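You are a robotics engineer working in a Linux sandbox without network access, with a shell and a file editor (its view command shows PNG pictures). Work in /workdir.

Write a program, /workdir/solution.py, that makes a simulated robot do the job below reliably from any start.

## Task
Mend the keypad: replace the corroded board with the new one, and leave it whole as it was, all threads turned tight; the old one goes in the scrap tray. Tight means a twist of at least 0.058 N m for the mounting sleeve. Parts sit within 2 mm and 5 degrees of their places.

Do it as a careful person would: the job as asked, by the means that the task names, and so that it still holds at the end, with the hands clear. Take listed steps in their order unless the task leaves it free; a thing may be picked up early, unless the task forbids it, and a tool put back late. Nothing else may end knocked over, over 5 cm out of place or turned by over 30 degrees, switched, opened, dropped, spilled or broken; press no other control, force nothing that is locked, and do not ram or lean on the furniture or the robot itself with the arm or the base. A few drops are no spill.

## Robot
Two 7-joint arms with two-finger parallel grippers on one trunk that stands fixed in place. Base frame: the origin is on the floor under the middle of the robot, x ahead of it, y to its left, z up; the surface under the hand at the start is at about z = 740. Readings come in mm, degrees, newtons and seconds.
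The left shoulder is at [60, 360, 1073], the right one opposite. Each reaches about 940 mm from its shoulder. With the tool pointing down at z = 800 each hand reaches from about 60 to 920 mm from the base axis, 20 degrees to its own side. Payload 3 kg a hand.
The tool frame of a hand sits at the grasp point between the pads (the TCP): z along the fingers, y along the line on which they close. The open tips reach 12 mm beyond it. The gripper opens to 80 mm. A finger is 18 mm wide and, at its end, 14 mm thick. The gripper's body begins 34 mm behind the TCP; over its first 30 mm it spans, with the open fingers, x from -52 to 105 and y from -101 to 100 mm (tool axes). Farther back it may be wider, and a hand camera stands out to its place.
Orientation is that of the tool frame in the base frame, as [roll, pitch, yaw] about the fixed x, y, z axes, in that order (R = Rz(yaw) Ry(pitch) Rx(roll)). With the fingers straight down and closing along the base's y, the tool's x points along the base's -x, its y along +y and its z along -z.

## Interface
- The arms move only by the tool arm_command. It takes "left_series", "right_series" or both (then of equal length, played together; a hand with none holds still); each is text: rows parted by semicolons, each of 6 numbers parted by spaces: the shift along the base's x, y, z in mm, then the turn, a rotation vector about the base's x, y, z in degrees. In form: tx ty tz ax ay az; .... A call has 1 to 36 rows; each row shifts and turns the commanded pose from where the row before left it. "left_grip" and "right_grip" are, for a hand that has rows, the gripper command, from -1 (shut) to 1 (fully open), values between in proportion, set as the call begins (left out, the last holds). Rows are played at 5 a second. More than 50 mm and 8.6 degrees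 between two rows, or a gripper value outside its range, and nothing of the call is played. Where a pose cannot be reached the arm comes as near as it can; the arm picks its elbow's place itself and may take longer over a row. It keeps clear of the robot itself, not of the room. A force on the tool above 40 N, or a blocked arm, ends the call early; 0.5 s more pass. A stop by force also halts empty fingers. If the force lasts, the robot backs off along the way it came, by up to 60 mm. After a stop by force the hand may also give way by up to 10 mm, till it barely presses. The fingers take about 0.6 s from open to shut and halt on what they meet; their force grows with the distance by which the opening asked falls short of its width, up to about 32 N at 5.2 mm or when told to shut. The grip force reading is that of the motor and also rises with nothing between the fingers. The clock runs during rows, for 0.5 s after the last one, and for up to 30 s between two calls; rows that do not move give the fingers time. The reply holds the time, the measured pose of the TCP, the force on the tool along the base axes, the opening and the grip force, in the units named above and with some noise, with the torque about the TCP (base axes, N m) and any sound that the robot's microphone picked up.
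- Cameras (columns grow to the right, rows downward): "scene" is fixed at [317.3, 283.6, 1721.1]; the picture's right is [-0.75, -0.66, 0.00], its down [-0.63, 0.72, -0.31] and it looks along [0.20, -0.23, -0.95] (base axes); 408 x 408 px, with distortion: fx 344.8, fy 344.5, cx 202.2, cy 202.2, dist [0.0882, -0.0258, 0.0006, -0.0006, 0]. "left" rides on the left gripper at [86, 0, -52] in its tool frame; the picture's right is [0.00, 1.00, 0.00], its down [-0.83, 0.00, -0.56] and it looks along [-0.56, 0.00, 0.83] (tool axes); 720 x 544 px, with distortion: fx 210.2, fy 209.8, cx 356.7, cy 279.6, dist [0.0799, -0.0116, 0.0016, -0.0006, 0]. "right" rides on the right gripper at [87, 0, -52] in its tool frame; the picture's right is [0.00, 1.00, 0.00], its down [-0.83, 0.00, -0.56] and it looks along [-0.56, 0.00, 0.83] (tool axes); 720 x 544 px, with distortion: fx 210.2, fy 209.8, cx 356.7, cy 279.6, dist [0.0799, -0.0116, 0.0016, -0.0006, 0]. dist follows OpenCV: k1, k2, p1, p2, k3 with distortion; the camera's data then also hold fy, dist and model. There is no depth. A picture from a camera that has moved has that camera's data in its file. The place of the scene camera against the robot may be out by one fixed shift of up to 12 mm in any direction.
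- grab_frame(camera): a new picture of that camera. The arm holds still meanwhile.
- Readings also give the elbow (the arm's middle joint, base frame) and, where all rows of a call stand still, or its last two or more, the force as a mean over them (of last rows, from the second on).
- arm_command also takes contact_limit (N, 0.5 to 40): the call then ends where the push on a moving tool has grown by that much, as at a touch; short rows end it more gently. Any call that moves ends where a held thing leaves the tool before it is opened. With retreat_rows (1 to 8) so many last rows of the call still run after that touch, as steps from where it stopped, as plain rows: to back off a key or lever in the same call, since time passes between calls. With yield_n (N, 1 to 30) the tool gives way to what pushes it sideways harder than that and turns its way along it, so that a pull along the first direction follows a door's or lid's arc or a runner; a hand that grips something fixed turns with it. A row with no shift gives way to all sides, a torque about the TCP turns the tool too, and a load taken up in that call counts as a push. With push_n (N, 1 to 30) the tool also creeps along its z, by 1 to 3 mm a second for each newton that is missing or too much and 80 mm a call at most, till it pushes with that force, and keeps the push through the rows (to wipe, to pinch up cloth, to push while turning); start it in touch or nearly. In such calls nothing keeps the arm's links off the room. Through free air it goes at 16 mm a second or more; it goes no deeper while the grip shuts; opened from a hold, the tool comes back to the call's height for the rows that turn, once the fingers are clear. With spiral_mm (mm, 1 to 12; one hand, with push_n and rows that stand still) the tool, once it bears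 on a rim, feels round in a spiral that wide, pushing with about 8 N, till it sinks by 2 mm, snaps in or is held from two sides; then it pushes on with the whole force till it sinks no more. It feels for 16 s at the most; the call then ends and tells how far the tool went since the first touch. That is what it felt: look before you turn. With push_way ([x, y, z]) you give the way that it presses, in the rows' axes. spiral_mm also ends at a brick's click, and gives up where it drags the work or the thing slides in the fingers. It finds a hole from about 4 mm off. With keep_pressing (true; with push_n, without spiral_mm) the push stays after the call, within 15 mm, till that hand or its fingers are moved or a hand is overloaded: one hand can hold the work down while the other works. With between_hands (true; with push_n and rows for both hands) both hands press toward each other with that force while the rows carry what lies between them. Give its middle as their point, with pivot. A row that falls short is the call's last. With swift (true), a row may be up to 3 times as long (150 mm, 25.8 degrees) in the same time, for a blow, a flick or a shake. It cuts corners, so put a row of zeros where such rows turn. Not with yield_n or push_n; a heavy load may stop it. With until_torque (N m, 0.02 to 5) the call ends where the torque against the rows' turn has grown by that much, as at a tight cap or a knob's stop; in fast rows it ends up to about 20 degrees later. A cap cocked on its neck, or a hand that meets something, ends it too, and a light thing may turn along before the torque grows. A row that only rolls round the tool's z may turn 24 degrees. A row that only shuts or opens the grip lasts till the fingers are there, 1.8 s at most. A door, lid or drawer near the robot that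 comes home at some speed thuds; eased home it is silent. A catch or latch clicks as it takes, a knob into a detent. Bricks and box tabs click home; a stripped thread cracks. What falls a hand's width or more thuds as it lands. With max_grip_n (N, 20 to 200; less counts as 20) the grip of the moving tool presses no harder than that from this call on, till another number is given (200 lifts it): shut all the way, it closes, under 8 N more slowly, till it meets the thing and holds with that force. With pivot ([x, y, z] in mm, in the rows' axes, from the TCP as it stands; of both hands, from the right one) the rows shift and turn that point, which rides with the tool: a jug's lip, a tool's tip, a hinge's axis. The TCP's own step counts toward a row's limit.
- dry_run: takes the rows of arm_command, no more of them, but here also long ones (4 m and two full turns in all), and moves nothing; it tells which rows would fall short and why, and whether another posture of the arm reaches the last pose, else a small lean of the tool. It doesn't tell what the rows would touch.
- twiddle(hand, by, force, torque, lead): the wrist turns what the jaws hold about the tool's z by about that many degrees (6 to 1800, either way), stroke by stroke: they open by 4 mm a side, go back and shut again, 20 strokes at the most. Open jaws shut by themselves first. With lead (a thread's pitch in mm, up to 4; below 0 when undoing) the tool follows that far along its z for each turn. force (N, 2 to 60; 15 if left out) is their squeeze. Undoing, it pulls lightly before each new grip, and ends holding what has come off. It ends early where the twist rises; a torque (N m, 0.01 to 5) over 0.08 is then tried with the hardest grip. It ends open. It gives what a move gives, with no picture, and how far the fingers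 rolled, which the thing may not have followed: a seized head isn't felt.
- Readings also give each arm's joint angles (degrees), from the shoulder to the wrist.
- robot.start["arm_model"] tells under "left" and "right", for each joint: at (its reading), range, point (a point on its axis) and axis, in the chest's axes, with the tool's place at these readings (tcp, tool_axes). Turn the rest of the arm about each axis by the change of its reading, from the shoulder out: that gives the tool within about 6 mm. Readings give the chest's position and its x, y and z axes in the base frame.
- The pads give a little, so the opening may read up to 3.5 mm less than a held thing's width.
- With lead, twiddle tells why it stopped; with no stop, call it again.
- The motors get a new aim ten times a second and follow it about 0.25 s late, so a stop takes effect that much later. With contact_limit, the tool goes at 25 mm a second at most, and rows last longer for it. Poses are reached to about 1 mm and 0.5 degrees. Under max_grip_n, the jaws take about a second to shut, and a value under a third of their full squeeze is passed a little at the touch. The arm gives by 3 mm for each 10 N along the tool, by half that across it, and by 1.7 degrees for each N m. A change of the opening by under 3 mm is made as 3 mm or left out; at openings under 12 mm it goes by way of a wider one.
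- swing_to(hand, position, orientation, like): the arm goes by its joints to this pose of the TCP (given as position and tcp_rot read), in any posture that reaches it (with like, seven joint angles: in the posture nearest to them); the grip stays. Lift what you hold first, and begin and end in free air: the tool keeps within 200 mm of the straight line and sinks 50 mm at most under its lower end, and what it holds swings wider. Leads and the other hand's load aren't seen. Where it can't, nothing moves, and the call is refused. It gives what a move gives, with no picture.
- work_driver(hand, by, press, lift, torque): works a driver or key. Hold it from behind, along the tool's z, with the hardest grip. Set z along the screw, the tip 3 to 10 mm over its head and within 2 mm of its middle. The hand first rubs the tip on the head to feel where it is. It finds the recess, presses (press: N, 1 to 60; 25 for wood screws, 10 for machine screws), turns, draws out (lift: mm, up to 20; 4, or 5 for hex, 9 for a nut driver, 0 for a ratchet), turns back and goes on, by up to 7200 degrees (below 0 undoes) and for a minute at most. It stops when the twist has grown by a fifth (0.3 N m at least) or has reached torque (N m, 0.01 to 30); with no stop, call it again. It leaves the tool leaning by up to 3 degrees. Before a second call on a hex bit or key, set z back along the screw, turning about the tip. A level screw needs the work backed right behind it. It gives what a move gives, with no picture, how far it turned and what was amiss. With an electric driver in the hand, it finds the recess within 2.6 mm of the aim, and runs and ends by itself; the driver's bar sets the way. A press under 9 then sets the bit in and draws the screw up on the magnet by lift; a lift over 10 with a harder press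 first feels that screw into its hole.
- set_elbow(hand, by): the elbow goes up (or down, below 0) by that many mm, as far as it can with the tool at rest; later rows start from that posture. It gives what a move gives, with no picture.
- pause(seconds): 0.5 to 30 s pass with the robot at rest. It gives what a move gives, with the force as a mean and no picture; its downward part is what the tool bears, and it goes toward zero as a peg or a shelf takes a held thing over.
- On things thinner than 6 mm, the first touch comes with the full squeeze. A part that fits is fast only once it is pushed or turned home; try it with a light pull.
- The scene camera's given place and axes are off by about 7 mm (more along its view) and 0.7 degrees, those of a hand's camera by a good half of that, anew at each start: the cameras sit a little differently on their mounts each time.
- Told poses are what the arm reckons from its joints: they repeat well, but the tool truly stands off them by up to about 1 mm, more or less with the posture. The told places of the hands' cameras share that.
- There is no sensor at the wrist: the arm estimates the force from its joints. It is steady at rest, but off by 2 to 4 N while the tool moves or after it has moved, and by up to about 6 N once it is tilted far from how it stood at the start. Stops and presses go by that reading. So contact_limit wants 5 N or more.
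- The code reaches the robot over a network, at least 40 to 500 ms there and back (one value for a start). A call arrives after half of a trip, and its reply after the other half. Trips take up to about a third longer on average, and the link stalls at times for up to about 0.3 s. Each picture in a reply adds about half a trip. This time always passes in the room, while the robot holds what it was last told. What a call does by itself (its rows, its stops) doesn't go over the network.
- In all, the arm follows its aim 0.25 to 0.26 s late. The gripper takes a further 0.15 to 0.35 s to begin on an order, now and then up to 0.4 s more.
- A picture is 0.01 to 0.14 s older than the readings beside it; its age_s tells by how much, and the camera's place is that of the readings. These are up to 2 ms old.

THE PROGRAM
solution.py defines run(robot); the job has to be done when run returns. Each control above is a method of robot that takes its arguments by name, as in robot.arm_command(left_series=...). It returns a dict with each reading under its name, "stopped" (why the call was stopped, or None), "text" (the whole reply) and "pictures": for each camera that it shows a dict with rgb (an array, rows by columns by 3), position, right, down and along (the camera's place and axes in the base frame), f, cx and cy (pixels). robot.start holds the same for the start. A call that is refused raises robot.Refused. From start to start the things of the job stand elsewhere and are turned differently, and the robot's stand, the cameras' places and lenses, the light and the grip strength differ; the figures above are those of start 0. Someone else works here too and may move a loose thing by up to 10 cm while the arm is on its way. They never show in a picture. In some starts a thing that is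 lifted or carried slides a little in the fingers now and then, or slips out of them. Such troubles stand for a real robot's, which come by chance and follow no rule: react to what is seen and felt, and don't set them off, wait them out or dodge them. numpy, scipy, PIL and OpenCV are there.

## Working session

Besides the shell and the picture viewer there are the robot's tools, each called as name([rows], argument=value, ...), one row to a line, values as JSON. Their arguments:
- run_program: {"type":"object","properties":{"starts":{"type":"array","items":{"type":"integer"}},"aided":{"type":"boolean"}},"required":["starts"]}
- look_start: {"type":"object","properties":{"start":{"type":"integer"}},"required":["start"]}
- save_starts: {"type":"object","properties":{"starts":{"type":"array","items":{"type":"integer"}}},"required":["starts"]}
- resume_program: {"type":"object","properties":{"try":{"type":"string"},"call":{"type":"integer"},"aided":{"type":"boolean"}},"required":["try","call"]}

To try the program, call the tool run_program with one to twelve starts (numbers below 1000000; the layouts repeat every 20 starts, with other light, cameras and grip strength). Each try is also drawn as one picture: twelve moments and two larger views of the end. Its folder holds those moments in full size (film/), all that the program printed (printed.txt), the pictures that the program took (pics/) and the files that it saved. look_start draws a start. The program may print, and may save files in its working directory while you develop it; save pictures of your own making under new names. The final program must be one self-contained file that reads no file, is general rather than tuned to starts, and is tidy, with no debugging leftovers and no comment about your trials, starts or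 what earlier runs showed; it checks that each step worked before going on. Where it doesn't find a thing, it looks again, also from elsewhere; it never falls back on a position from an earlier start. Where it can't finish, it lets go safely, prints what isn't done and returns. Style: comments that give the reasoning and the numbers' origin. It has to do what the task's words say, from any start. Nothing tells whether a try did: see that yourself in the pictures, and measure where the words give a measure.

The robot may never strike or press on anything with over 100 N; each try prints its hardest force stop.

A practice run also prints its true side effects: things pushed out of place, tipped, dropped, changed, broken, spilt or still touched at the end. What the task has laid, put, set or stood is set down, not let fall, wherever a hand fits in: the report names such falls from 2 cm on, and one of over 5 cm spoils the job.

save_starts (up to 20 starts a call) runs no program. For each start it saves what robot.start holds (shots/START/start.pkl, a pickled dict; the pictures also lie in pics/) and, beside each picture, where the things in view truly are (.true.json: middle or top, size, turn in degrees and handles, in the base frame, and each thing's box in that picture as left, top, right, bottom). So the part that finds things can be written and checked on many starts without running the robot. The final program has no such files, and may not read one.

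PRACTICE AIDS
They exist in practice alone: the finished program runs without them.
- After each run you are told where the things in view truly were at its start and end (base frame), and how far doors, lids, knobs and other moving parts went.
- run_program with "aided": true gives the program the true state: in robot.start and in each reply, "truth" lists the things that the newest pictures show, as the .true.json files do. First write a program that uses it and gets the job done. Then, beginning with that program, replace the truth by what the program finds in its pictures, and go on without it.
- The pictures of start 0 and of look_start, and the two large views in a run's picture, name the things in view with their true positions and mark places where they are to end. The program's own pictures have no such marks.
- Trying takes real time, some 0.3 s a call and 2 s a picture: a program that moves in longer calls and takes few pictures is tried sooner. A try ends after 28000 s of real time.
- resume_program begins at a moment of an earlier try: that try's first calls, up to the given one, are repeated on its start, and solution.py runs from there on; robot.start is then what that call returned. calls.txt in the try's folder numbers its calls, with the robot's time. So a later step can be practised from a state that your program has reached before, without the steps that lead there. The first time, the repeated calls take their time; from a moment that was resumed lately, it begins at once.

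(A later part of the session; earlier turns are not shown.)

View /workdir/tmp_a.png

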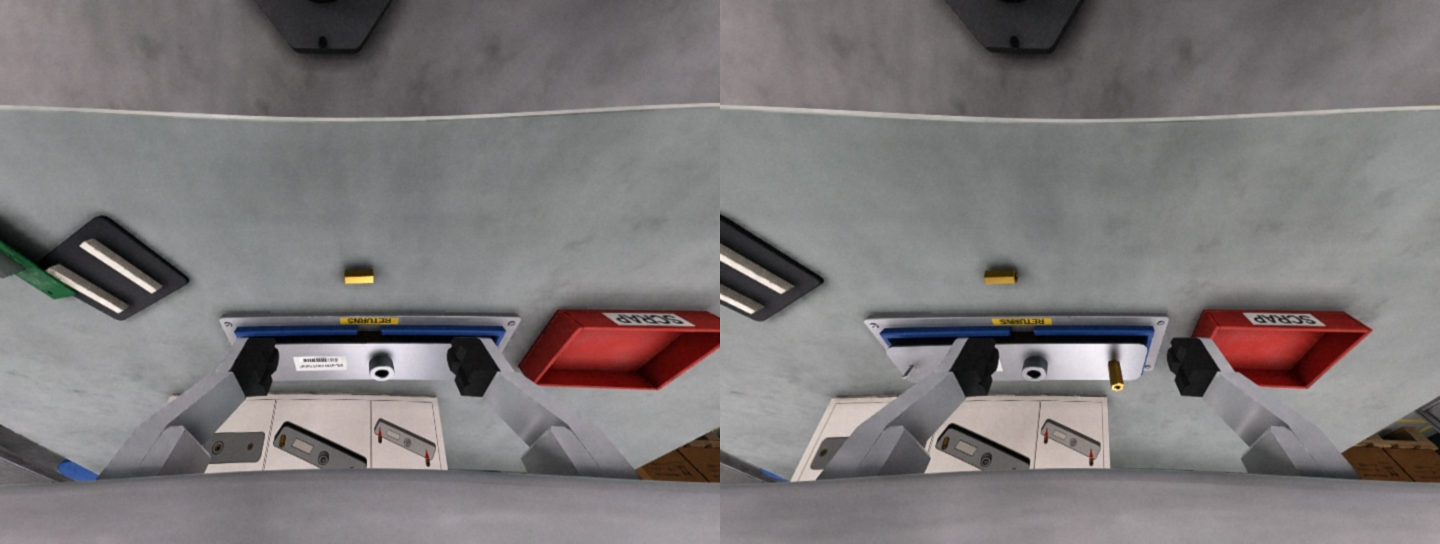

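```bash
cd /workdir && ls && wc -l src/*.py && cat src/10_geometry.py src/20_vision.py
```

```text
dev
dv.py
geo.py
mk.sh
mont.py
old
pics
rf.py
runs
sec.sh
shots
solution.py
src
start0
t1.py
t10.py
t11.py
t12.py
t13.py
t14.py
t15.py
t16.py
t17.py
t18.py
t19.py
t2.py
t20.py
t21.py
t22.py
t23.py
t24.py
t25.py
t26.py
t27.py
t28.py
t29.py
t3.py
t30.py
t4.py
t5.py
t6.py
t7.py
t8.py
t9.py
tmp_a.png
truth.py
   88 src/10_geometry.py
  339 src/20_vision.py
  138 src/30_parts.py
  207 src/40_hand.py
  568 src/50_job.py
 1340 total
from contextlib import suppress
from itertools import product

import cv2
import numpy as np
from scipy.spatial.transform import Rotation


# ---------------------------------------------------------------- geometry
# Poses are 4 x 4 matrices, lengths are mm and angles degrees.

def pose(p=(0, 0, 0), yaw=0.0, turn=None):
    """The pose at p, turned by yaw about z or else by a rotation vector."""
    T = np.eye(4)
    vector = (0, 0, yaw) if turn is None else turn
    T[:3, :3] = Rotation.from_rotvec(vector, degrees=True).as_matrix()
    T[:3, 3] = p
    return T


inv = np.linalg.inv


def apply(T, points):
    return np.asarray(points, float) @ T[:3, :3].T + T[:3, 3]


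def turn_between(A, B):
    """The rotation vector, in base axes, that takes pose A's axes to B's."""
    return Rotation.from_matrix(B[:3, :3] @ A[:3, :3].T).as_rotvec(degrees=True)


def moved(step):
    """The pose made of a shift, step[:3], and a rotation vector, step[3:]."""
    return pose(step[:3], turn=step[3:])


def yaw_of(T):
    return float(np.degrees(np.arctan2(-T[0, 1], T[1, 1])))


def tilt_of(T):
    return float(np.degrees(np.arccos(np.clip(T[2, 2], -1, 1))))


def raised(T, by):
    return pose((0, 0, by)) @ T


def at_height(T, z):
    return raised(T, z - T[2, 3])


def levelled(T):
    return pose(T[:3, 3], yaw_of(T))


def apart(A, B):
    """The distance between two poses as seen from above."""
    return float(np.hypot(*(A[:2, 3] - B[:2, 3])))


def wrap(angle, period=360.0):
    return (angle + period / 2) % period - period / 2


def unit(v):
    v = np.asarray(v, float)
    return v / np.maximum(np.linalg.norm(v, axis=-1, keepdims=True), 1e-9)


def rect(x0, x1, y0, y1):
    """Outlines run anticlockwise, seen from above."""
    return np.array([(x0, y0), (x1, y0), (x1, y1), (x0, y1)], float)


def ring(x, y, radius, sides=16):
    a = np.arange(sides) * 2 * np.pi / sides
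    return np.c_[x + radius * np.cos(a), y + radius * np.sin(a)]


def rounded(half_x, half_y, radius):
    points = []
    for k, (sx, sy) in enumerate(((1, 1), (-1, 1), (-1, -1), (1, -1))):
        a = np.radians(90 * k + np.linspace(0, 90, 5))
        points += list(np.c_[sx * (half_x - radius) + radius * np.cos(a),
                             sy * (half_y - radius) + radius * np.sin(a)])
    return np.array(points)


# ---------------------------------------------------------------- seeing
# Things are placed by laying their known edges onto the edges of a picture.

# What tells an edge's inner side from its outer one, as weights of R, G, B.
LIGHT = np.array([1, 1, 1]) / 3
DARK = -LIGHT
GREEN = np.array([-0.7, 1.0, -0.3])
ORANGE = np.array([0.6, -0.1, -0.5])
YELLOW = np.array([0.4, 0.3, -0.7])
BLUE = np.array([-0.7, -0.3, 1.0])
RED = np.array([0.8, -0.5, -0.3])
EITHER = np.zeros(3)    # any change of colour will do


def stroke(a, b, colour, step):
    """Points along an edge, each with the edge's direction and its colour."""
    a, b = np.asarray(a, float), np.asarray(b, float)
    count = max(1, int(np.linalg.norm(b - a) / step))
    at = (np.arange(count) + 0.5) / count
    return np.c_[a + np.outer(at, b - a), np.tile(np.r_[unit(b - a), colour], (count, 1))]


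class Shape:
    """Edges to look for, and convex solids that may hide them."""

    def __init__(self):
        self.fixed = np.zeros((0, 9))
        self.solids, self.rims = [], []

    def line(self, a, b, colour, step=1.5):
        """An edge with the given colour on its left, going from a to b."""
        self.fixed = np.vstack([self.fixed, stroke(a, b, colour, step)])
        return self

    def outline(self, corners, z, colour, step=1.5):
        for a, b in zip(corners, np.roll(corners, -1, axis=0)):
            self.line((*a, z), (*b, z), colour, step)
        return self

    def solid(self, corners, z0, z1):
        """A prism, kept as the planes that bound it."""
        side = np.roll(corners, -1, axis=0) - corners
        out = unit(np.c_[side[:, 1], -side[:, 0], np.zeros(len(side))])
        normals = np.vstack([out, (0, 0, 1), (0, 0, -1)])
        offsets = np.r_[(out[:, :2] * corners).sum(axis=1), z1, -z0]
        self.solids.append((normals, offsets))
        return self

    def walls(self, half_x, half_y, thickness, top):
        for side in (1, -1):
            self.solid(rect(*sorted((side * half_x, side * (half_x - thickness))), -half_y, half_y), 0, top)
            self.solid(rect(-half_x, half_x, *sorted((side * half_y, side * (half_y - thickness)))), 0, top)
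        return self

    def rim(self, corners, z0, z1, colour, step=1.5):
        """The sides of a prism, which show by their silhouette; clockwise for a hole."""
        self.rims.append((corners, z0, z1, colour, step))
        return self

    def edges(self, eye):
        """Points, directions and colours of the edges as seen from eye."""
        found = [self.fixed]
        for corners, z0, z1, colour, step in self.rims:
            ends = np.roll(corners, -1, axis=0)
            side, sight = ends - corners, eye[:2] - corners
            fronts = side[:, 1] * sight[:, 0] > side[:, 0] * sight[:, 1]
            # The silhouette runs wherever a face that is seen meets one that is not.
            for a, b, front, then in zip(corners, ends, fronts, np.roll(fronts, -1)):
                for start, end, seen in (((*a, z0), (*b, z0), eye[2] < z0), ((*b, z1), (*a, z1), eye[2] > z1),
                                         ((*b, z0), (*b, z1), then)):
                    if front != seen and np.linalg.norm(np.subtract(end, start)) > step:
                        found.append(stroke(*((start, end) if front else (end, start)), colour, step))
        found = np.vstack(found)
        return found[:, :3], found[:, 3:6], found[:, 6:]

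    def clearance(self, points):
        """How far the points keep outside the solids; below 0 if one is inside."""
        return min((points @ normals.T - offsets).max(axis=1).min() for normals, offsets in self.solids)

    def hides(self, points, eye, grow=-0.15):
        """Which points lie behind a solid. Solids are shrunk a little by
        default, lest they hide their own edges."""
        hidden = np.zeros(len(points), bool)
        for normals, offsets in self.solids:
            room = offsets + grow - points @ normals.T
            rate = (eye - points) @ normals.T
            at = room / np.where(np.abs(rate) < 1e-9, 1e-9, rate)
            enter = np.where(rate < -1e-9, at, 0).max(axis=1)
            leave = np.where(rate >= -1e-9, at, 1).min(axis=1)
            hidden |= enter < leave
        return hidden


class Turned:
    """A shape that lies in another attitude, T."""

    def __init__(self, shape, T):
        self.shape, self.T = shape, T

    def edges(self, eye):
        points, along, colour = self.shape.edges(apply(inv(self.T), eye))
        return apply(self.T, points), along @ self.T[:3, :3].T, colour

    def hides(self, points, eye, *grow):
        return self.shape.hides(apply(inv(self.T), points), apply(inv(self.T), eye), *grow)


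def gripper(opening):
    """The pads' edges and the hand's bulk, in the hand's frame (see Hand).
    All sizes are measured in the hand cameras' pictures."""
    shape = Shape()
    for side in (1, -1):
        for ends in (((-9.1, 7.5, -9.15), (-9.1, 0.5, -9.15)), ((-9.1, 9.26, 5.2), (-9.1, 9.26, -8.8)),
                     ((6.7, 8.2, 5.65), (-7.3, 8.2, 5.65)), ((8.5, 1, 5.55), (8.5, 7.5, 5.55))):
            a, b = (np.add(p, (0, opening / 2, 0)) * (1, side, 1) for p in ends[::side])
            shape.line(a, b, DARK, 1.0)
        for inner, outer, half, z0, z1 in ((-0.5, 14, 8.8, -9, 5.5), (7, 20, 8.4, 5.5, 14), (11, 27, 10, 14, 40)):
            across = sorted((side * (opening / 2 + inner), side * (opening / 2 + outer)))
            shape.solid(rect(-half, half, *across), z0, z1)
    return shape.solid(rect(-28, 28, -105, 105), 36, 100)


def camera_pose(picture):
    T = pose(picture["position"])
    axes = np.c_[picture["right"], picture["down"], picture["along"]]
    T[:3, :3] = Rotation.from_matrix(axes).as_matrix()
    return T


class View:
    """One picture from a hand's camera, with that hand's pose and opening."""

    def __init__(self, picture, hand, mount, opening):
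        self.hand, self.camera, self.fingers = hand, hand @ mount, gripper(opening)
        self.K = np.array([[picture["f"], 0, picture["cx"]],
                           [0, picture.get("fy", picture["f"]), picture["cy"]], [0, 0, 1]])
        self.dist = np.array(picture.get("dist", np.zeros(5)), float)
        # Most of what is seen is the grey bench: making that a neutral 128
        # takes out exposure and colour cast.
        rgb = np.asarray(picture["rgb"], np.float32)
        few = rgb[:int(0.65 * len(rgb)):4, ::4].reshape(-1, 3)
        grey = few[(np.ptp(few, axis=1) < 0.3 * few.max(axis=1)) & (few.max(axis=1) > 50)]
        gain = 128 / np.median(grey, axis=0) if len(grey) > 200 else np.ones(3)
        self.image = cv2.GaussianBlur(rgb * gain.astype(np.float32), (0, 0), 0.6)

    @property
    def eye(self):
        return self.camera[:3, 3]

    def project(self, points):
        """Pixels of points in the base frame; NaN outside the field of view."""
        q = apply(inv(self.camera), points)
        z = np.where(q[..., 2] > 1, q[..., 2], np.nan)
        x, y = q[..., 0] / z, q[..., 1] / z
        k1, k2, p1, p2, k3 = self.dist
        r = x * x + y * y
        r = np.where(r < 3.5, r, np.nan)    # farther out the lens model folds back
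        g = 1 + r * (k1 + r * (k2 + r * k3))
        return np.stack([self.K[0, 0] * (x * g + 2 * p1 * x * y + p2 * (r + 2 * x * x)) + self.K[0, 2],
                         self.K[1, 1] * (y * g + p1 * (r + 2 * y * y) + 2 * p2 * x * y) + self.K[1, 2]], -1)

    def sample(self, pixels):
        at = np.nan_to_num(pixels, nan=-10).astype(np.float32)
        return cv2.remap(self.image, at[..., 0], at[..., 1], cv2.INTER_LINEAR,
                         borderMode=cv2.BORDER_REPLICATE)

    def inside(self, pixels, margin=4):
        rows, columns = self.image.shape[:2]
        u, v = pixels[..., 0], pixels[..., 1]
        return (u > margin) & (v > margin) & (u < columns - margin) & (v < rows - margin)

    def screened(self, points, screens=()):
        """Which points the fingers hide, or other shapes at their poses."""
        hidden = np.zeros(len(points), bool)
        for shape, T in ((self.fingers, self.hand), *screens):
            hidden |= shape.hides(apply(inv(T), points), apply(inv(T), self.eye), 0.7)
        return hidden

    def edges(self, shape, T, screens=()):
        """The shape's edges that this view can show with the shape at T."""
        eye = apply(inv(T), self.eye)
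        points, along, colour = shape.edges(eye)
        keep = self.inside(self.project(apply(T, points)))
        if shape is not self.fingers:
            keep &= ~shape.hides(points, eye) & ~self.screened(apply(T, points), screens)
        return points[keep], along[keep], colour[keep]


def step_height(fall, colour):
    """How much of a fall of colour across an edge is of the kind expected."""
    return np.where(colour.any(axis=-1), (fall * colour).sum(axis=-1), 0.4 * np.linalg.norm(fall, axis=-1))


class Match:
    """A shape's visible edge points and how far the picture's edges lie off them."""

    def __init__(self, view, shape, T, reach, screens=()):
        self.points, along, colour = view.edges(shape, T, screens)
        self.pixel, self.count = view.project(apply(T, self.points)), len(self.points)
        self.normal, self.off, self.weight = np.zeros((0, 2)), np.zeros(0), np.zeros(0)
        if not self.count:
            return
        tangent = np.nan_to_num(unit(view.project(apply(T, self.points + 0.1 * along)) - self.pixel))
        self.normal = np.c_[-tangent[:, 1], tangent[:, 0]]
        # Colour profiles across the edge, in half pixels, three side by side.
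        steps = np.arange(-reach - 1, reach + 1.01, 0.5)
        across = self.pixel[:, None] + steps[:, None] * self.normal[:, None]
        profile = sum(view.sample(across + side * tangent[:, None]) for side in (-1, 0, 1)) / 3
        fall, steps = profile[:, :-2] - profile[:, 2:], steps[1:-1]
        strength = step_height(fall, colour[:, None])
        # The clearest step wins, with a leaning to the nearest.
        middle = strength[:, 1:-1]
        peak = (middle >= strength[:, :-2]) & (middle > strength[:, 2:])
        worth = np.where(peak, np.sqrt(np.maximum(middle, 0)) * np.exp(-(steps[1:-1] / reach) ** 2), 0)
        k, n = worth.argmax(axis=1) + 1, np.arange(self.count)
        # Grain makes steps of up to about 2 grey levels.
        self.weight = np.clip((strength[n, k] - 2) / 5, 0, 1) * (worth.max(axis=1) > 0)
        # Colour is blurred more than brightness, so the whole change places the edge.
        change = np.linalg.norm(fall, axis=-1)
        near = np.clip(k[:, None] + np.arange(-2, 3), 1, len(steps) - 2)
        k = near[n, change[n[:, None], near].argmax(axis=1)]
        a, b, c = change[n, k - 1], change[n, k], change[n, k + 1]
        self.off = steps[k] + 0.25 * np.clip((c - a) / np.maximum(2 * b - a - c, 1e-6), -1, 1)

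    def hits(self, within=0.9):
        return float((np.minimum(1, 2 * self.weight) * (np.abs(self.off) < within)).sum())


def adjust(terms, stiffness, reaches, screens=()):
    """Least squares over a few numbers x. terms(x) lists (view, shape, pose),
    and stiffness (pixels for each unit) ties x to zero. Edges are sought anew
    at each reach (pixels), and those far off the rest are dropped."""
    x = np.zeros(len(stiffness))
    prior = np.diag(np.square(stiffness))
    for reach in reaches:
        matches = [Match(view, shape, T, reach, screens) for view, shape, T in terms(x)]

        def shifts(x):
            return np.nan_to_num(np.concatenate([
                ((view.project(apply(T, m.points)) - m.pixel) * m.normal).sum(axis=1)
                for (view, _, T), m in zip(terms(x), matches)]))

        off = np.concatenate([m.off for m in matches])
        weight = np.concatenate([m.weight for m in matches])
        J = np.stack([shifts(x + d) / 0.01 for d in 0.01 * np.eye(len(x))], axis=1)
        step = np.zeros(len(x))
        for width in (1.0, 0.7, 0.5, 0.4):
            w = weight / (1 + ((off - J @ step) / (0.6 * width * reach)) ** 2) ** 2
            step = np.linalg.solve(J.T @ (w[:, None] * J) + prior, J.T @ (w * off) - prior @ x)
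        x = x + step
    return x


# How freely a pose may give in a fit: along and about the thing's x, y and z.
LEVEL = (0.1, 0.1, 3, 20, 20, 0.1)
LOOSE = (0.1, 0.1, 0.3, 0.1, 0.1, 0.1)
NO_ROLL = (0.1, 0.1, 0.3, 20, 0.1, 0.1)
WIDE, NEAR = (10, 8, 6, 4, 3, 2, 2), (5, 4, 3, 2, 2)


def fit(views, shape, T, stiffness=LEVEL, reaches=NEAR, screens=()):
    """The pose near T that suits the views, and the share of edges found there."""
    T = T @ moved(adjust(lambda x: [(view, shape, T @ moved(x)) for view in views], stiffness, reaches, screens))
    matches = [Match(view, shape, T, 2, screens) for view in views]
    return T, sum(m.hits() for m in matches) / max(25, sum(m.count for m in matches))


def best_shift(views, shape, T, shifts, gap=3.0, screens=()):
    """A coarse search: of the given shifts of T, the one at which the colours
    on the two sides of the edges, gap pixels out, differ most as they should."""
    score = np.zeros(len(shifts))
    for view in views:
        points, along, colour = view.edges(shape, T, screens)
        if len(points) < 10:
            continue
        some = slice(None, None, 1 + len(points) // 120)
        placed = apply(T, points[some])
        tangent = unit(view.project(apply(T, points[some] + 0.1 * along[some])) - view.project(placed))
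        normal = gap * np.c_[-tangent[:, 1], tangent[:, 0]]
        pixels = view.project(placed + shifts[:, None])
        height = step_height(view.sample(pixels - normal) - view.sample(pixels + normal), colour[some])
        score += np.clip(height, -10, 20).mean(axis=1)
    return score.max(), pose(shifts[score.argmax()]) @ T


def lattice(*axes):
    """Every point that takes one value from each axis, as an array of rows."""
    return np.stack(np.meshgrid(*axes, indexing="ij"), -1).reshape(-1, len(axes)).astype(float)


class Plan:
    """A view redrawn from straight above, true for things at the height z."""
    CELL = 2.0
    XS, YS = np.arange(150, 960, CELL), np.arange(-640, 760, CELL)

    def __init__(self, view, z):
        self.view = view
        self.points = lattice(self.XS, self.YS, [z]).reshape(len(self.XS), len(self.YS), 3)
        pixels = view.project(self.points)
        self.seen = view.inside(pixels)
        hsv = cv2.cvtColor(np.maximum(view.sample(pixels), 1), cv2.COLOR_RGB2HSV)
        self.hue, self.saturation, self.value = hsv.transpose(2, 0, 1)

    def tinted(self, tint):
        hue, spread, saturation, value = tint
        return (self.seen & (np.abs(wrap(self.hue - hue)) <= spread)
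                & (self.saturation >= saturation[0]) & (self.saturation <= saturation[1])
                & (self.value >= value[0]) & (self.value <= value[1]))

    def spots(self, tint, area):
        """The middles of patches of this tint whose area (mm2) is in the range."""
        mask = cv2.morphologyEx(self.tinted(tint).astype(np.uint8), cv2.MORPH_CLOSE, np.ones((3, 3)))
        count, labels, stats, _ = cv2.connectedComponentsWithStats(mask)
        middles = []
        for k in range(1, count):
            if area[0] <= stats[k, cv2.CC_STAT_AREA] * self.CELL ** 2 <= area[1]:
                patch = self.points[labels == k]
                middles.append(np.r_[cv2.minAreaRect(patch[:, :2].astype(np.float32))[0], patch[0, 2]])
        return middles

    def room(self, taken):
        """A test whether a rectangle (pose, half sizes) shows bare bench all over
        and misses the outlines in taken."""
        bare = self.seen & (self.saturation < 0.25) & (self.value > 70) & (self.value < 195)
        bare = cv2.morphologyEx(bare.astype(np.uint8), cv2.MORPH_CLOSE, np.ones((2, 2)))
        for corners in taken:
            cv2.fillConvexPoly(bare, self.cells(corners)[:, ::-1], 0)

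        def free(T, half):
            spread = lattice(*(np.linspace(-h, h, int(h / 2) + 1) for h in half), [0])
            rows, columns = self.cells(apply(T, spread)).T
            return bool(bare[rows, columns].all())
        return free

    def cells(self, points):
        at = np.round((points[:, :2] - (self.XS[0], self.YS[0])) / self.CELL)
        return np.clip(at, 0, (len(self.XS) - 1, len(self.YS) - 1)).astype(np.int32)
```

```bash
cd /workdir && cat src/30_parts.py src/40_hand.py
```

```text
# ---------------------------------------------------------------- the parts
# Sizes are measured in pictures of the parts. A part's origin is the middle of
# its underside; x runs across the panel, away from the robot, and y along it.
# The panel's own origin is on the bench under its middle.

BENCH = 740.0               # given with the task; refined when the panel is found
STUDS = {"left": 112.0, "right": -132.0}
STUD_TOP, PIN_TOP = 44.0, 24.0
BOARD_SEAT, RETAINER_SEAT = pose((0, -70, 15)), pose((0, -70, 17))
PLATE_SEAT = pose((0, 0, 28))
SLEEVE_SEAT = 29.5          # screwed home
SLEEVE_SEATS = {side: pose((0, y, SLEEVE_SEAT)) for side, y in STUDS.items()}
PITCH, THREAD = 1.0, 3.3    # a sleeve rises 1 mm a turn and is free after 3.3 mm
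TRAY_FLOOR = 3.0
BENCH_EDGE = -245.0         # the bench's front edge, from the panel's middle


class Part:
    """A thing, and where it was last seen.
    cues: patches of colour that give it away. Each has a tint (hue, its spread,
      and the ranges of saturation and brightness), a range of size in mm2, and
      the place of its middle on the thing.
    half: half its length and width. period: the turn after which it looks the same.
    grasps: poses of the hand on it, each with the width held there.
    give: how freely it may lie."""

    def __init__(self, name, shape, cues, half, grasps=(), period=360, give=LOOSE):
        self.name, self.shape, self.cues, self.half = name, shape, cues, half
        self.grasps, self.period, self.give = grasps, period, give
        self.pose = None    # None while it is not known
        self.spot = None    # a place on the bench that is kept free for it
        self.tried = None   # the grasp that it was last taken by

    def outline(self, T):
        x, y = self.half
        return apply(T, np.c_[rect(-x, x, -y, y), np.zeros(4)])


def plate_shape(z=0.0):
    shape = Shape().outline(rounded(36, 150, 12.8), z + 1.5, EITHER, 3).solid(rounded(36, 150, 12.8), z, z + 1.5)
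    shape.outline(rect(-14.1, 14.1, -92.1, -27.9), z + 1.5, LIGHT, 3)                   # label
    shape.outline(ring(0, 15, 8.2), z + 15.2, DARK).outline(ring(0, 15, 15.1, 24), z + 15.5, EITHER, 3)
    return shape.solid(ring(0, 15, 15), z, z + 15.2)                                    # boss


CLOSED = plate_shape(PLATE_SEAT[2, 3])


def shut_panel():
    """Found by the yellow label on its fixture."""
    shape = plate_shape(PLATE_SEAT[2, 3])
    for y in STUDS.values():
        shape.outline(ring(0, y, 3.4, 12), SLEEVE_SEAT + 29.6, DARK)                    # a sleeve's bore
        shape.solid(ring(0, y, 7.9), SLEEVE_SEAT, SLEEVE_SEAT + 29.4)
    return Part("panel", shape, [((50, 12, (0.55, 1), (60, 400)), (250, 1400), (-51, 0, 8))], (59, 180), give=LEVEL)


def housing_shape():
    """What stays in the open housing: brass hub, white box and the studs' collars."""
    shape = Shape().outline(ring(0, 15, 20.1, 32), 24.8, YELLOW, 2).outline(rect(-4.15, 4.15, 10.85, 19.15), 24.8, DARK, 1)
    shape.outline(rect(-14, 14, 42, 78), 24.5, LIGHT, 2)
    for y in STUDS.values():
        shape.outline(ring(0, y, 6.95, 24), 27.8, LIGHT).solid(ring(0, y, 2.8, 8), 28, STUD_TOP)
    return shape


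def fixture_shape():
    """What a hand must keep out of: the fixture, the housing in it, hub, box and studs."""
    shape = Shape().solid(rect(-59, 59, -180, 180), 0, 8).walls(45, 159, 7, 19).walls(36, 150, 3, 28)
    shape.solid(ring(0, 15, 20), 0, 25).solid(rect(-14, 14, 42, 78), 0, 25)
    for y in STUDS.values():
        shape.solid(ring(0, y, 7, 8), 0, 28).solid(ring(0, y, 3.5, 8), 0, STUD_TOP)
    return shape


FIXTURE = fixture_shape()
BRASS = (44, 14, (0.4, 1), (20, 400))


def sleeve_shape():
    """A hexagon 14 mm across flats and 30 mm tall, chamfered at both ends."""
    shape = Shape().rim(ring(0, 0, 7.9, 6), 0.8, 29.4, EITHER, 1.0).solid(ring(0, 0, 7.9, 6), 0.8, 29.4)
    return shape.outline(ring(0, 0, 3.4, 12), 29.6, DARK).outline(ring(0, 0, 3.4, 12)[::-1], 0.6, DARK)


def sleeve(side):
    """Held by its upper half."""
    return Part(side + " sleeve", sleeve_shape(), [(BRASS, (80, 1500), (0, 0, 15))], (8, 8),
                [(pose((0, 0, 20.5), yaw), 14) for yaw in range(-120, 240, 60)], 60)


def toppled_sleeve():
    """A sleeve that lies on a flat, along x. It is held by its corners, near the
    end that faces the camera."""
    lying = pose((0, 0, 7), turn=(0, -90, 0)) @ pose((0, 0, -15), 30)
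    return Part("toppled sleeve", Turned(sleeve_shape(), lying), [(BRASS, (80, 1500), (0, 0, 8))], (15, 8),
                [(pose(yaw=yaw) @ pose((-6, 0, 12)), 15) for yaw in (0, 180)], 180, NO_ROLL)


# The fingers reach 12 mm past the hand's point. The grasps below keep them just
# off the surface round the handle.

def plate():
    """Held by its round boss. Found by its white label, or in glare by the boss's bore."""
    cues = [((0, 180, (0, 0.2), (165, 999)), (500, 2600), (0, -60, 1.5)),
            ((0, 180, (0, 1), (0, 35)), (100, 400), (0, 15, 15))]
    return Part("back plate", plate_shape(), cues, (36, 150),
                [(pose((0, 15, 14.4), yaw), 30) for yaw in range(-135, 181, 45)])


def retainer():
    """Held by the ends of its tab: a finger does not fit between tab and can.
    The pads sit 3 mm off the tab's middle to miss the pin beside it."""
    window = np.array([(-18, -31), (-1, -31), (-1, -43), (22, -43), (22, 22), (-18, 22)], float)
    shape = Shape().outline(rounded(27, 46, 3), 2.5, ORANGE, 2).outline(window, 2.5, -ORANGE, 2)
    shape.outline(rect(-12.8, 8.8, 23.1, 31.7), 10.4, EITHER, 2).solid(rect(-12.8, 8.8, 23.1, 31.7), 0, 10.4)
    return Part("retainer", shape, [((21, 9, (0.55, 1), (70, 400)), (1200, 6500), (0, 0, 2.5))], (27, 46),
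                [(pose((-2, 24, 15), yaw), 22) for yaw in (90, -90)])


def board(name, colour, tint):
    """Held by its shielding can. The holes would also fit the wrong way round:
    only the white connector tells its ends apart."""
    shape = Shape().rim(rect(-26, 26, -45, 45), 0, 1.6, colour, 2)
    shape.outline(rect(-9, 9, -11, 11), 12, EITHER).solid(rect(-9, 9, -11, 11), 0, 12)
    shape.outline(rect(0, 20, -42, -35), 3, LIGHT, 1.0)
    for side in (1, -1):
        shape.outline(ring(14 * side, 37 * side, 2.7, 8), 1.6, -colour)
    return Part(name, shape, [(tint, (1200, 6500), (0, 0, 2))], (26, 45),
                [(pose((0, 0, 14.3), yaw), 18 if yaw % 180 else 22) for yaw in (0, 90, -90, 180)])


def tray():
    shape = Shape().rim(rect(-55, 55, -75, 75), 0, 28, RED, 3).walls(55, 75, 3, 28)
    return Part("scrap tray", shape, [((0, 11, (0.55, 1), (35, 400)), (7000, 40000), (0, 0, 14))], (55, 75),
                period=180, give=LEVEL)


# ---------------------------------------------------------------- the hands

class Trouble(Exception):
    """A step cannot be completed."""


class Mishap(Trouble):
    """One attempt went wrong; the step can be begun afresh."""


class Lost(Mishap):
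    """The part has to be sought first."""


UPRIGHT = np.diag([-1.0, 1, -1, 1])


class Hand:
    """One arm. Its pose is that of the point between the pads, with z up along
    the fingers and y on their line of closing; at yaw 0 the camera is on the
    robot's side."""

    def __init__(self, robot, side):
        self.robot, self.side = robot, side
        self.sign = 1 if side == "left" else -1
        self.offset = np.eye(4)     # where the pads truly are, from where they are told to be
        self.sounds = ""            # what the microphone has picked up during its moves
        self.read(robot.start)
        self.aim = self.pose        # where the arm was last told to be
        self.load = None            # the width of what it carries
        self.told_mount = inv(self.pose) @ camera_pose(robot.start["pictures"][side])
        self.mount = self.told_mount

    def read(self, reply):
        self.told = pose(reply[self.side + "_position"])
        axes = Rotation.from_euler("xyz", reply[self.side + "_tcp_rot"], degrees=True).as_matrix()
        self.told[:3, :3] = axes @ UPRIGHT[:3, :3]
        self.opening = reply[self.side + "_gripper_width"]
        self.wound = self.sign * (reply[self.side + "_joint angles"][6] + 45)
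        self.squeeze, self.force = reply[self.side + "_grasp_force"], np.array(reply[self.side + "_wrist_force"])
        self.sounds += "".join(line for line in reply["text"].splitlines() if line.startswith("heard"))
        self.reply = reply

    @property
    def pose(self):
        return self.told @ self.offset

    @property
    def place(self):
        return self.pose[:3, 3]

    def look(self):
        picture = self.robot.grab_frame(camera=self.side)["pictures"][self.side]
        return View(picture, camera_pose(picture) @ inv(self.told_mount) @ self.offset, self.mount, self.opening)

    def winding(self, T):
        """How far the wrist is from the middle of its range with the hand at T.
        The last joint goes 164 degrees either way from there, and the elbow can
        add to that, so near an end the joint's reading tells which end it is."""
        heading = np.degrees(np.arctan2(T[1, 3] - 360 * self.sign, T[0, 3] - 60))
        beyond = self.wound - np.clip(self.wound, -130, 130)
        return wrap(yaw_of(T) - heading + 45 * self.sign - beyond) + beyond

    def reaches(self, T):
        x, y, _ = apply(T, (0, 0, 250))     # the wrist
        return np.hypot(x - 60, y - 360 * self.sign) < 800 and abs(self.winding(T)) < 152

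    def play(self, poses, opening=None, free=False, **options):
        """Goes through the poses, one to a row. Tells whether it was stopped."""
        told = [T @ inv(self.offset) for T in [self.aim] + poses]
        rows = [np.r_[B[:3, 3] - A[:3, 3], turn_between(A, B)] for A, B in zip(told, told[1:])]
        if opening is not None:
            options[self.side + "_grip"] = float(np.clip(opening / 40 - 1, -1, 1))
        for first in range(0, len(rows), 36):
            options[self.side + "_series"] = "; ".join(
                " ".join(f"{value:.3f}" for value in row) for row in rows[first:first + 36])
            self.read(self.robot.arm_command(**options))
            if self.reply["stopped"]:
                break
        stopped = bool(self.reply["stopped"]) or free and np.linalg.norm(self.place - poses[-1][:3, 3]) > 8
        self.aim = self.pose if stopped or "push_n" in options else poses[-1]
        # The robot's own aim creeps away from this one, at each opening of the jaws
        # for instance. What exceeds the arm's 0.4 mm of scatter is taken over, but
        # not while the hand may be held back by something.
        if free:
            off, turn = self.place - self.aim[:3, 3], turn_between(self.aim, self.pose)
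            self.aim = self.aim.copy()
            self.aim[:3, 3] += off - np.clip(off, -0.4, 0.4)
            self.aim[:3, :3] = pose(turn=turn - np.clip(turn, -0.3, 0.3))[:3, :3] @ self.aim[:3, :3]
        # Jaws that were told to shut close up when their load is gone.
        if self.load and self.opening < self.load - 4:
            self.load = None
            raise Lost("it slipped out of the fingers")
        return stopped

    def path(self, A, B, pace, turn=8.0):
        """Poses along a straight line, turning the way that the wrist allows."""
        swing = wrap(yaw_of(B) - yaw_of(A))
        swing += 360 * round((self.winding(B) - self.winding(A) - swing) / 360)
        lean = turn_between(pose(yaw=swing) @ A, B)
        shift = B[:3, 3] - A[:3, 3]
        count = int(max(1, np.ceil(np.linalg.norm(shift) / pace),
                        np.ceil((abs(swing) + np.linalg.norm(lean)) / turn)))
        poses = []
        for t in np.arange(1, count + 1) / count:
            T = pose(turn=t * lean) @ pose(yaw=t * swing) @ A
            T[:3, 3] = A[:3, 3] + t * shift
            poses.append(T)
        return poses

    def move(self, *stops, pace=35.0, opening=None, free=True, **options):
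        """Goes by straight lines through the stops, pace mm to a row."""
        poses = [self.aim]
        for T in stops:
            poses += self.path(poses[-1], T, pace)
        return self.play(poses[1:], opening, free, **options)

    def feel(self, shift, limit=6.0):
        """Goes on by this shift until something pushes back. The force reading
        wanders by up to 4 N, hence the limit."""
        start, way = self.aim, unit(shift)
        touched = self.move(pose(shift) @ start, pace=3.0, free=False, contact_limit=limit)
        if touched:     # the robot then keeps its aim on the line, level with the hand
            self.aim = pose(way * ((self.place - start[:3, 3]) @ way)) @ start
        return touched

    def settle(self, T):
        """Friction leaves the arm up to a millimetre off its aim. Steer that out,
        down to the 0.3 mm or so by which it stirs at any order."""
        self.move(T)
        for _ in range(3):
            off, turn = T[:3, 3] - self.place, turn_between(self.pose, T)
            if np.linalg.norm(off[:2]) < 0.45 and abs(turn[2]) < 0.25:
                break
            self.move(pose(0.7 * off) @ self.aim @ pose(yaw=0.7 * turn[2]))

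    def shut(self, force=200):
        self.play([self.aim], 0, max_grip_n=force)

    def open(self, opening):
        self.load = None
        self.play([self.aim], opening)

    def twiddle(self, by, **options):
        """Turns a sleeve, following its thread. Tells how far, and why it stopped."""
        self.read(self.robot.twiddle(hand=self.side, by=by, lead=PITCH if by > 0 else -PITCH, **options))
        self.aim = self.pose
        return abs(self.reply["fingers rolled"]), self.reply["stopped"] or ""

    def find_pads(self):
        """A first correction of the camera's place, which may be 10 mm off: the
        pads must show where they are known to be."""
        view = self.look()
        steps = np.arange(-12, 12.1, 1.5)
        _, T = best_shift([view], view.fingers, view.hand, lattice(steps, steps, steps), 2.5)
        T, share = fit([view], view.fingers, T, (0.1, 0.1, 0.1, 20, 20, 20))
        if share > 0.6:
            self.mount = inv(T) @ view.camera
        return share > 0.6

    def calibrate(self, views, shape, T):
        """From views of one level thing, taken from one place with the hand
        turned differently: the camera's place and axes, and how far the pads
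        stand off the axis that the hand turns about."""
        def terms(x):
            listed = []
            for view in views:
                seen_as = view.camera @ inv(moved(x[:6])) @ inv(view.camera)
                listed += [(view, shape, seen_as @ T @ pose(x[6:9], x[9])),
                           (view, view.fingers, seen_as @ view.hand @ pose((x[10], x[11], 0)))]
            return listed

        x = adjust(terms, [0.1] * 3 + [0.5] * 3 + [0.1] * 4 + [0.5] * 2, (8, 6, 4, 3, 2, 2, 1.5))
        matches = [Match(*term, 2) for term in terms(x)]
        if sum(m.hits() for m in matches) < 0.6 * sum(m.count for m in matches):
            return None
        change = pose((x[10], x[11], 0))
        self.offset, self.aim = self.offset @ change, self.aim @ change
        self.mount = inv(change) @ self.mount @ moved(x[:6])
        return T @ pose(x[6:9], x[9])


def search(views, part, levels, yaws=None, screens=()):
    """The poses of the part that the views suggest at about these levels, each
    with its share of edges found, best first."""
    steps = np.arange(-12, 12.1, 2.0)
    shifts = lattice(steps, steps, [0])
    # A flat part may lean on something by more than a fit takes up.
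    leans = [(x, 0, 0) for x in (8, -8, 22, -22)] + [(0, y, 0) for y in (20, -20, 40, -40)]
    starts = []
    for (tint, area, mark), level in product(part.cues, levels):
        for spot in Plan(views[0], level + mark[2]).spots(tint, area):
            def guess(yaw, lean=(0, 0, 0)):
                T = pose(spot, yaw) @ pose(turn=lean) @ inv(pose(mark))
                return *best_shift(views, part.shape, T, shifts, screens=screens), yaw

            guesses, tried = [guess(yaw) for yaw in (np.arange(0, part.period, 5) if yaws is None else yaws)], []
            for score, T, yaw in sorted(guesses, key=lambda item: -item[0]):
                if len(tried) < min(4, part.period / 60) and all(abs(wrap(yaw - t, part.period)) > 12 for t in tried):
                    tried.append(yaw)
                    starts.append(T)
                    if part.give == LOOSE and part.period == 360:
                        better, T, _ = max((guess(yaw, lean) for lean in leans), key=lambda item: item[0])
                        starts += [T] if better > score else []
    return sorted((fit(views, part.shape, T, part.give, WIDE, screens) for T in starts), key=lambda item: -item[1])
```

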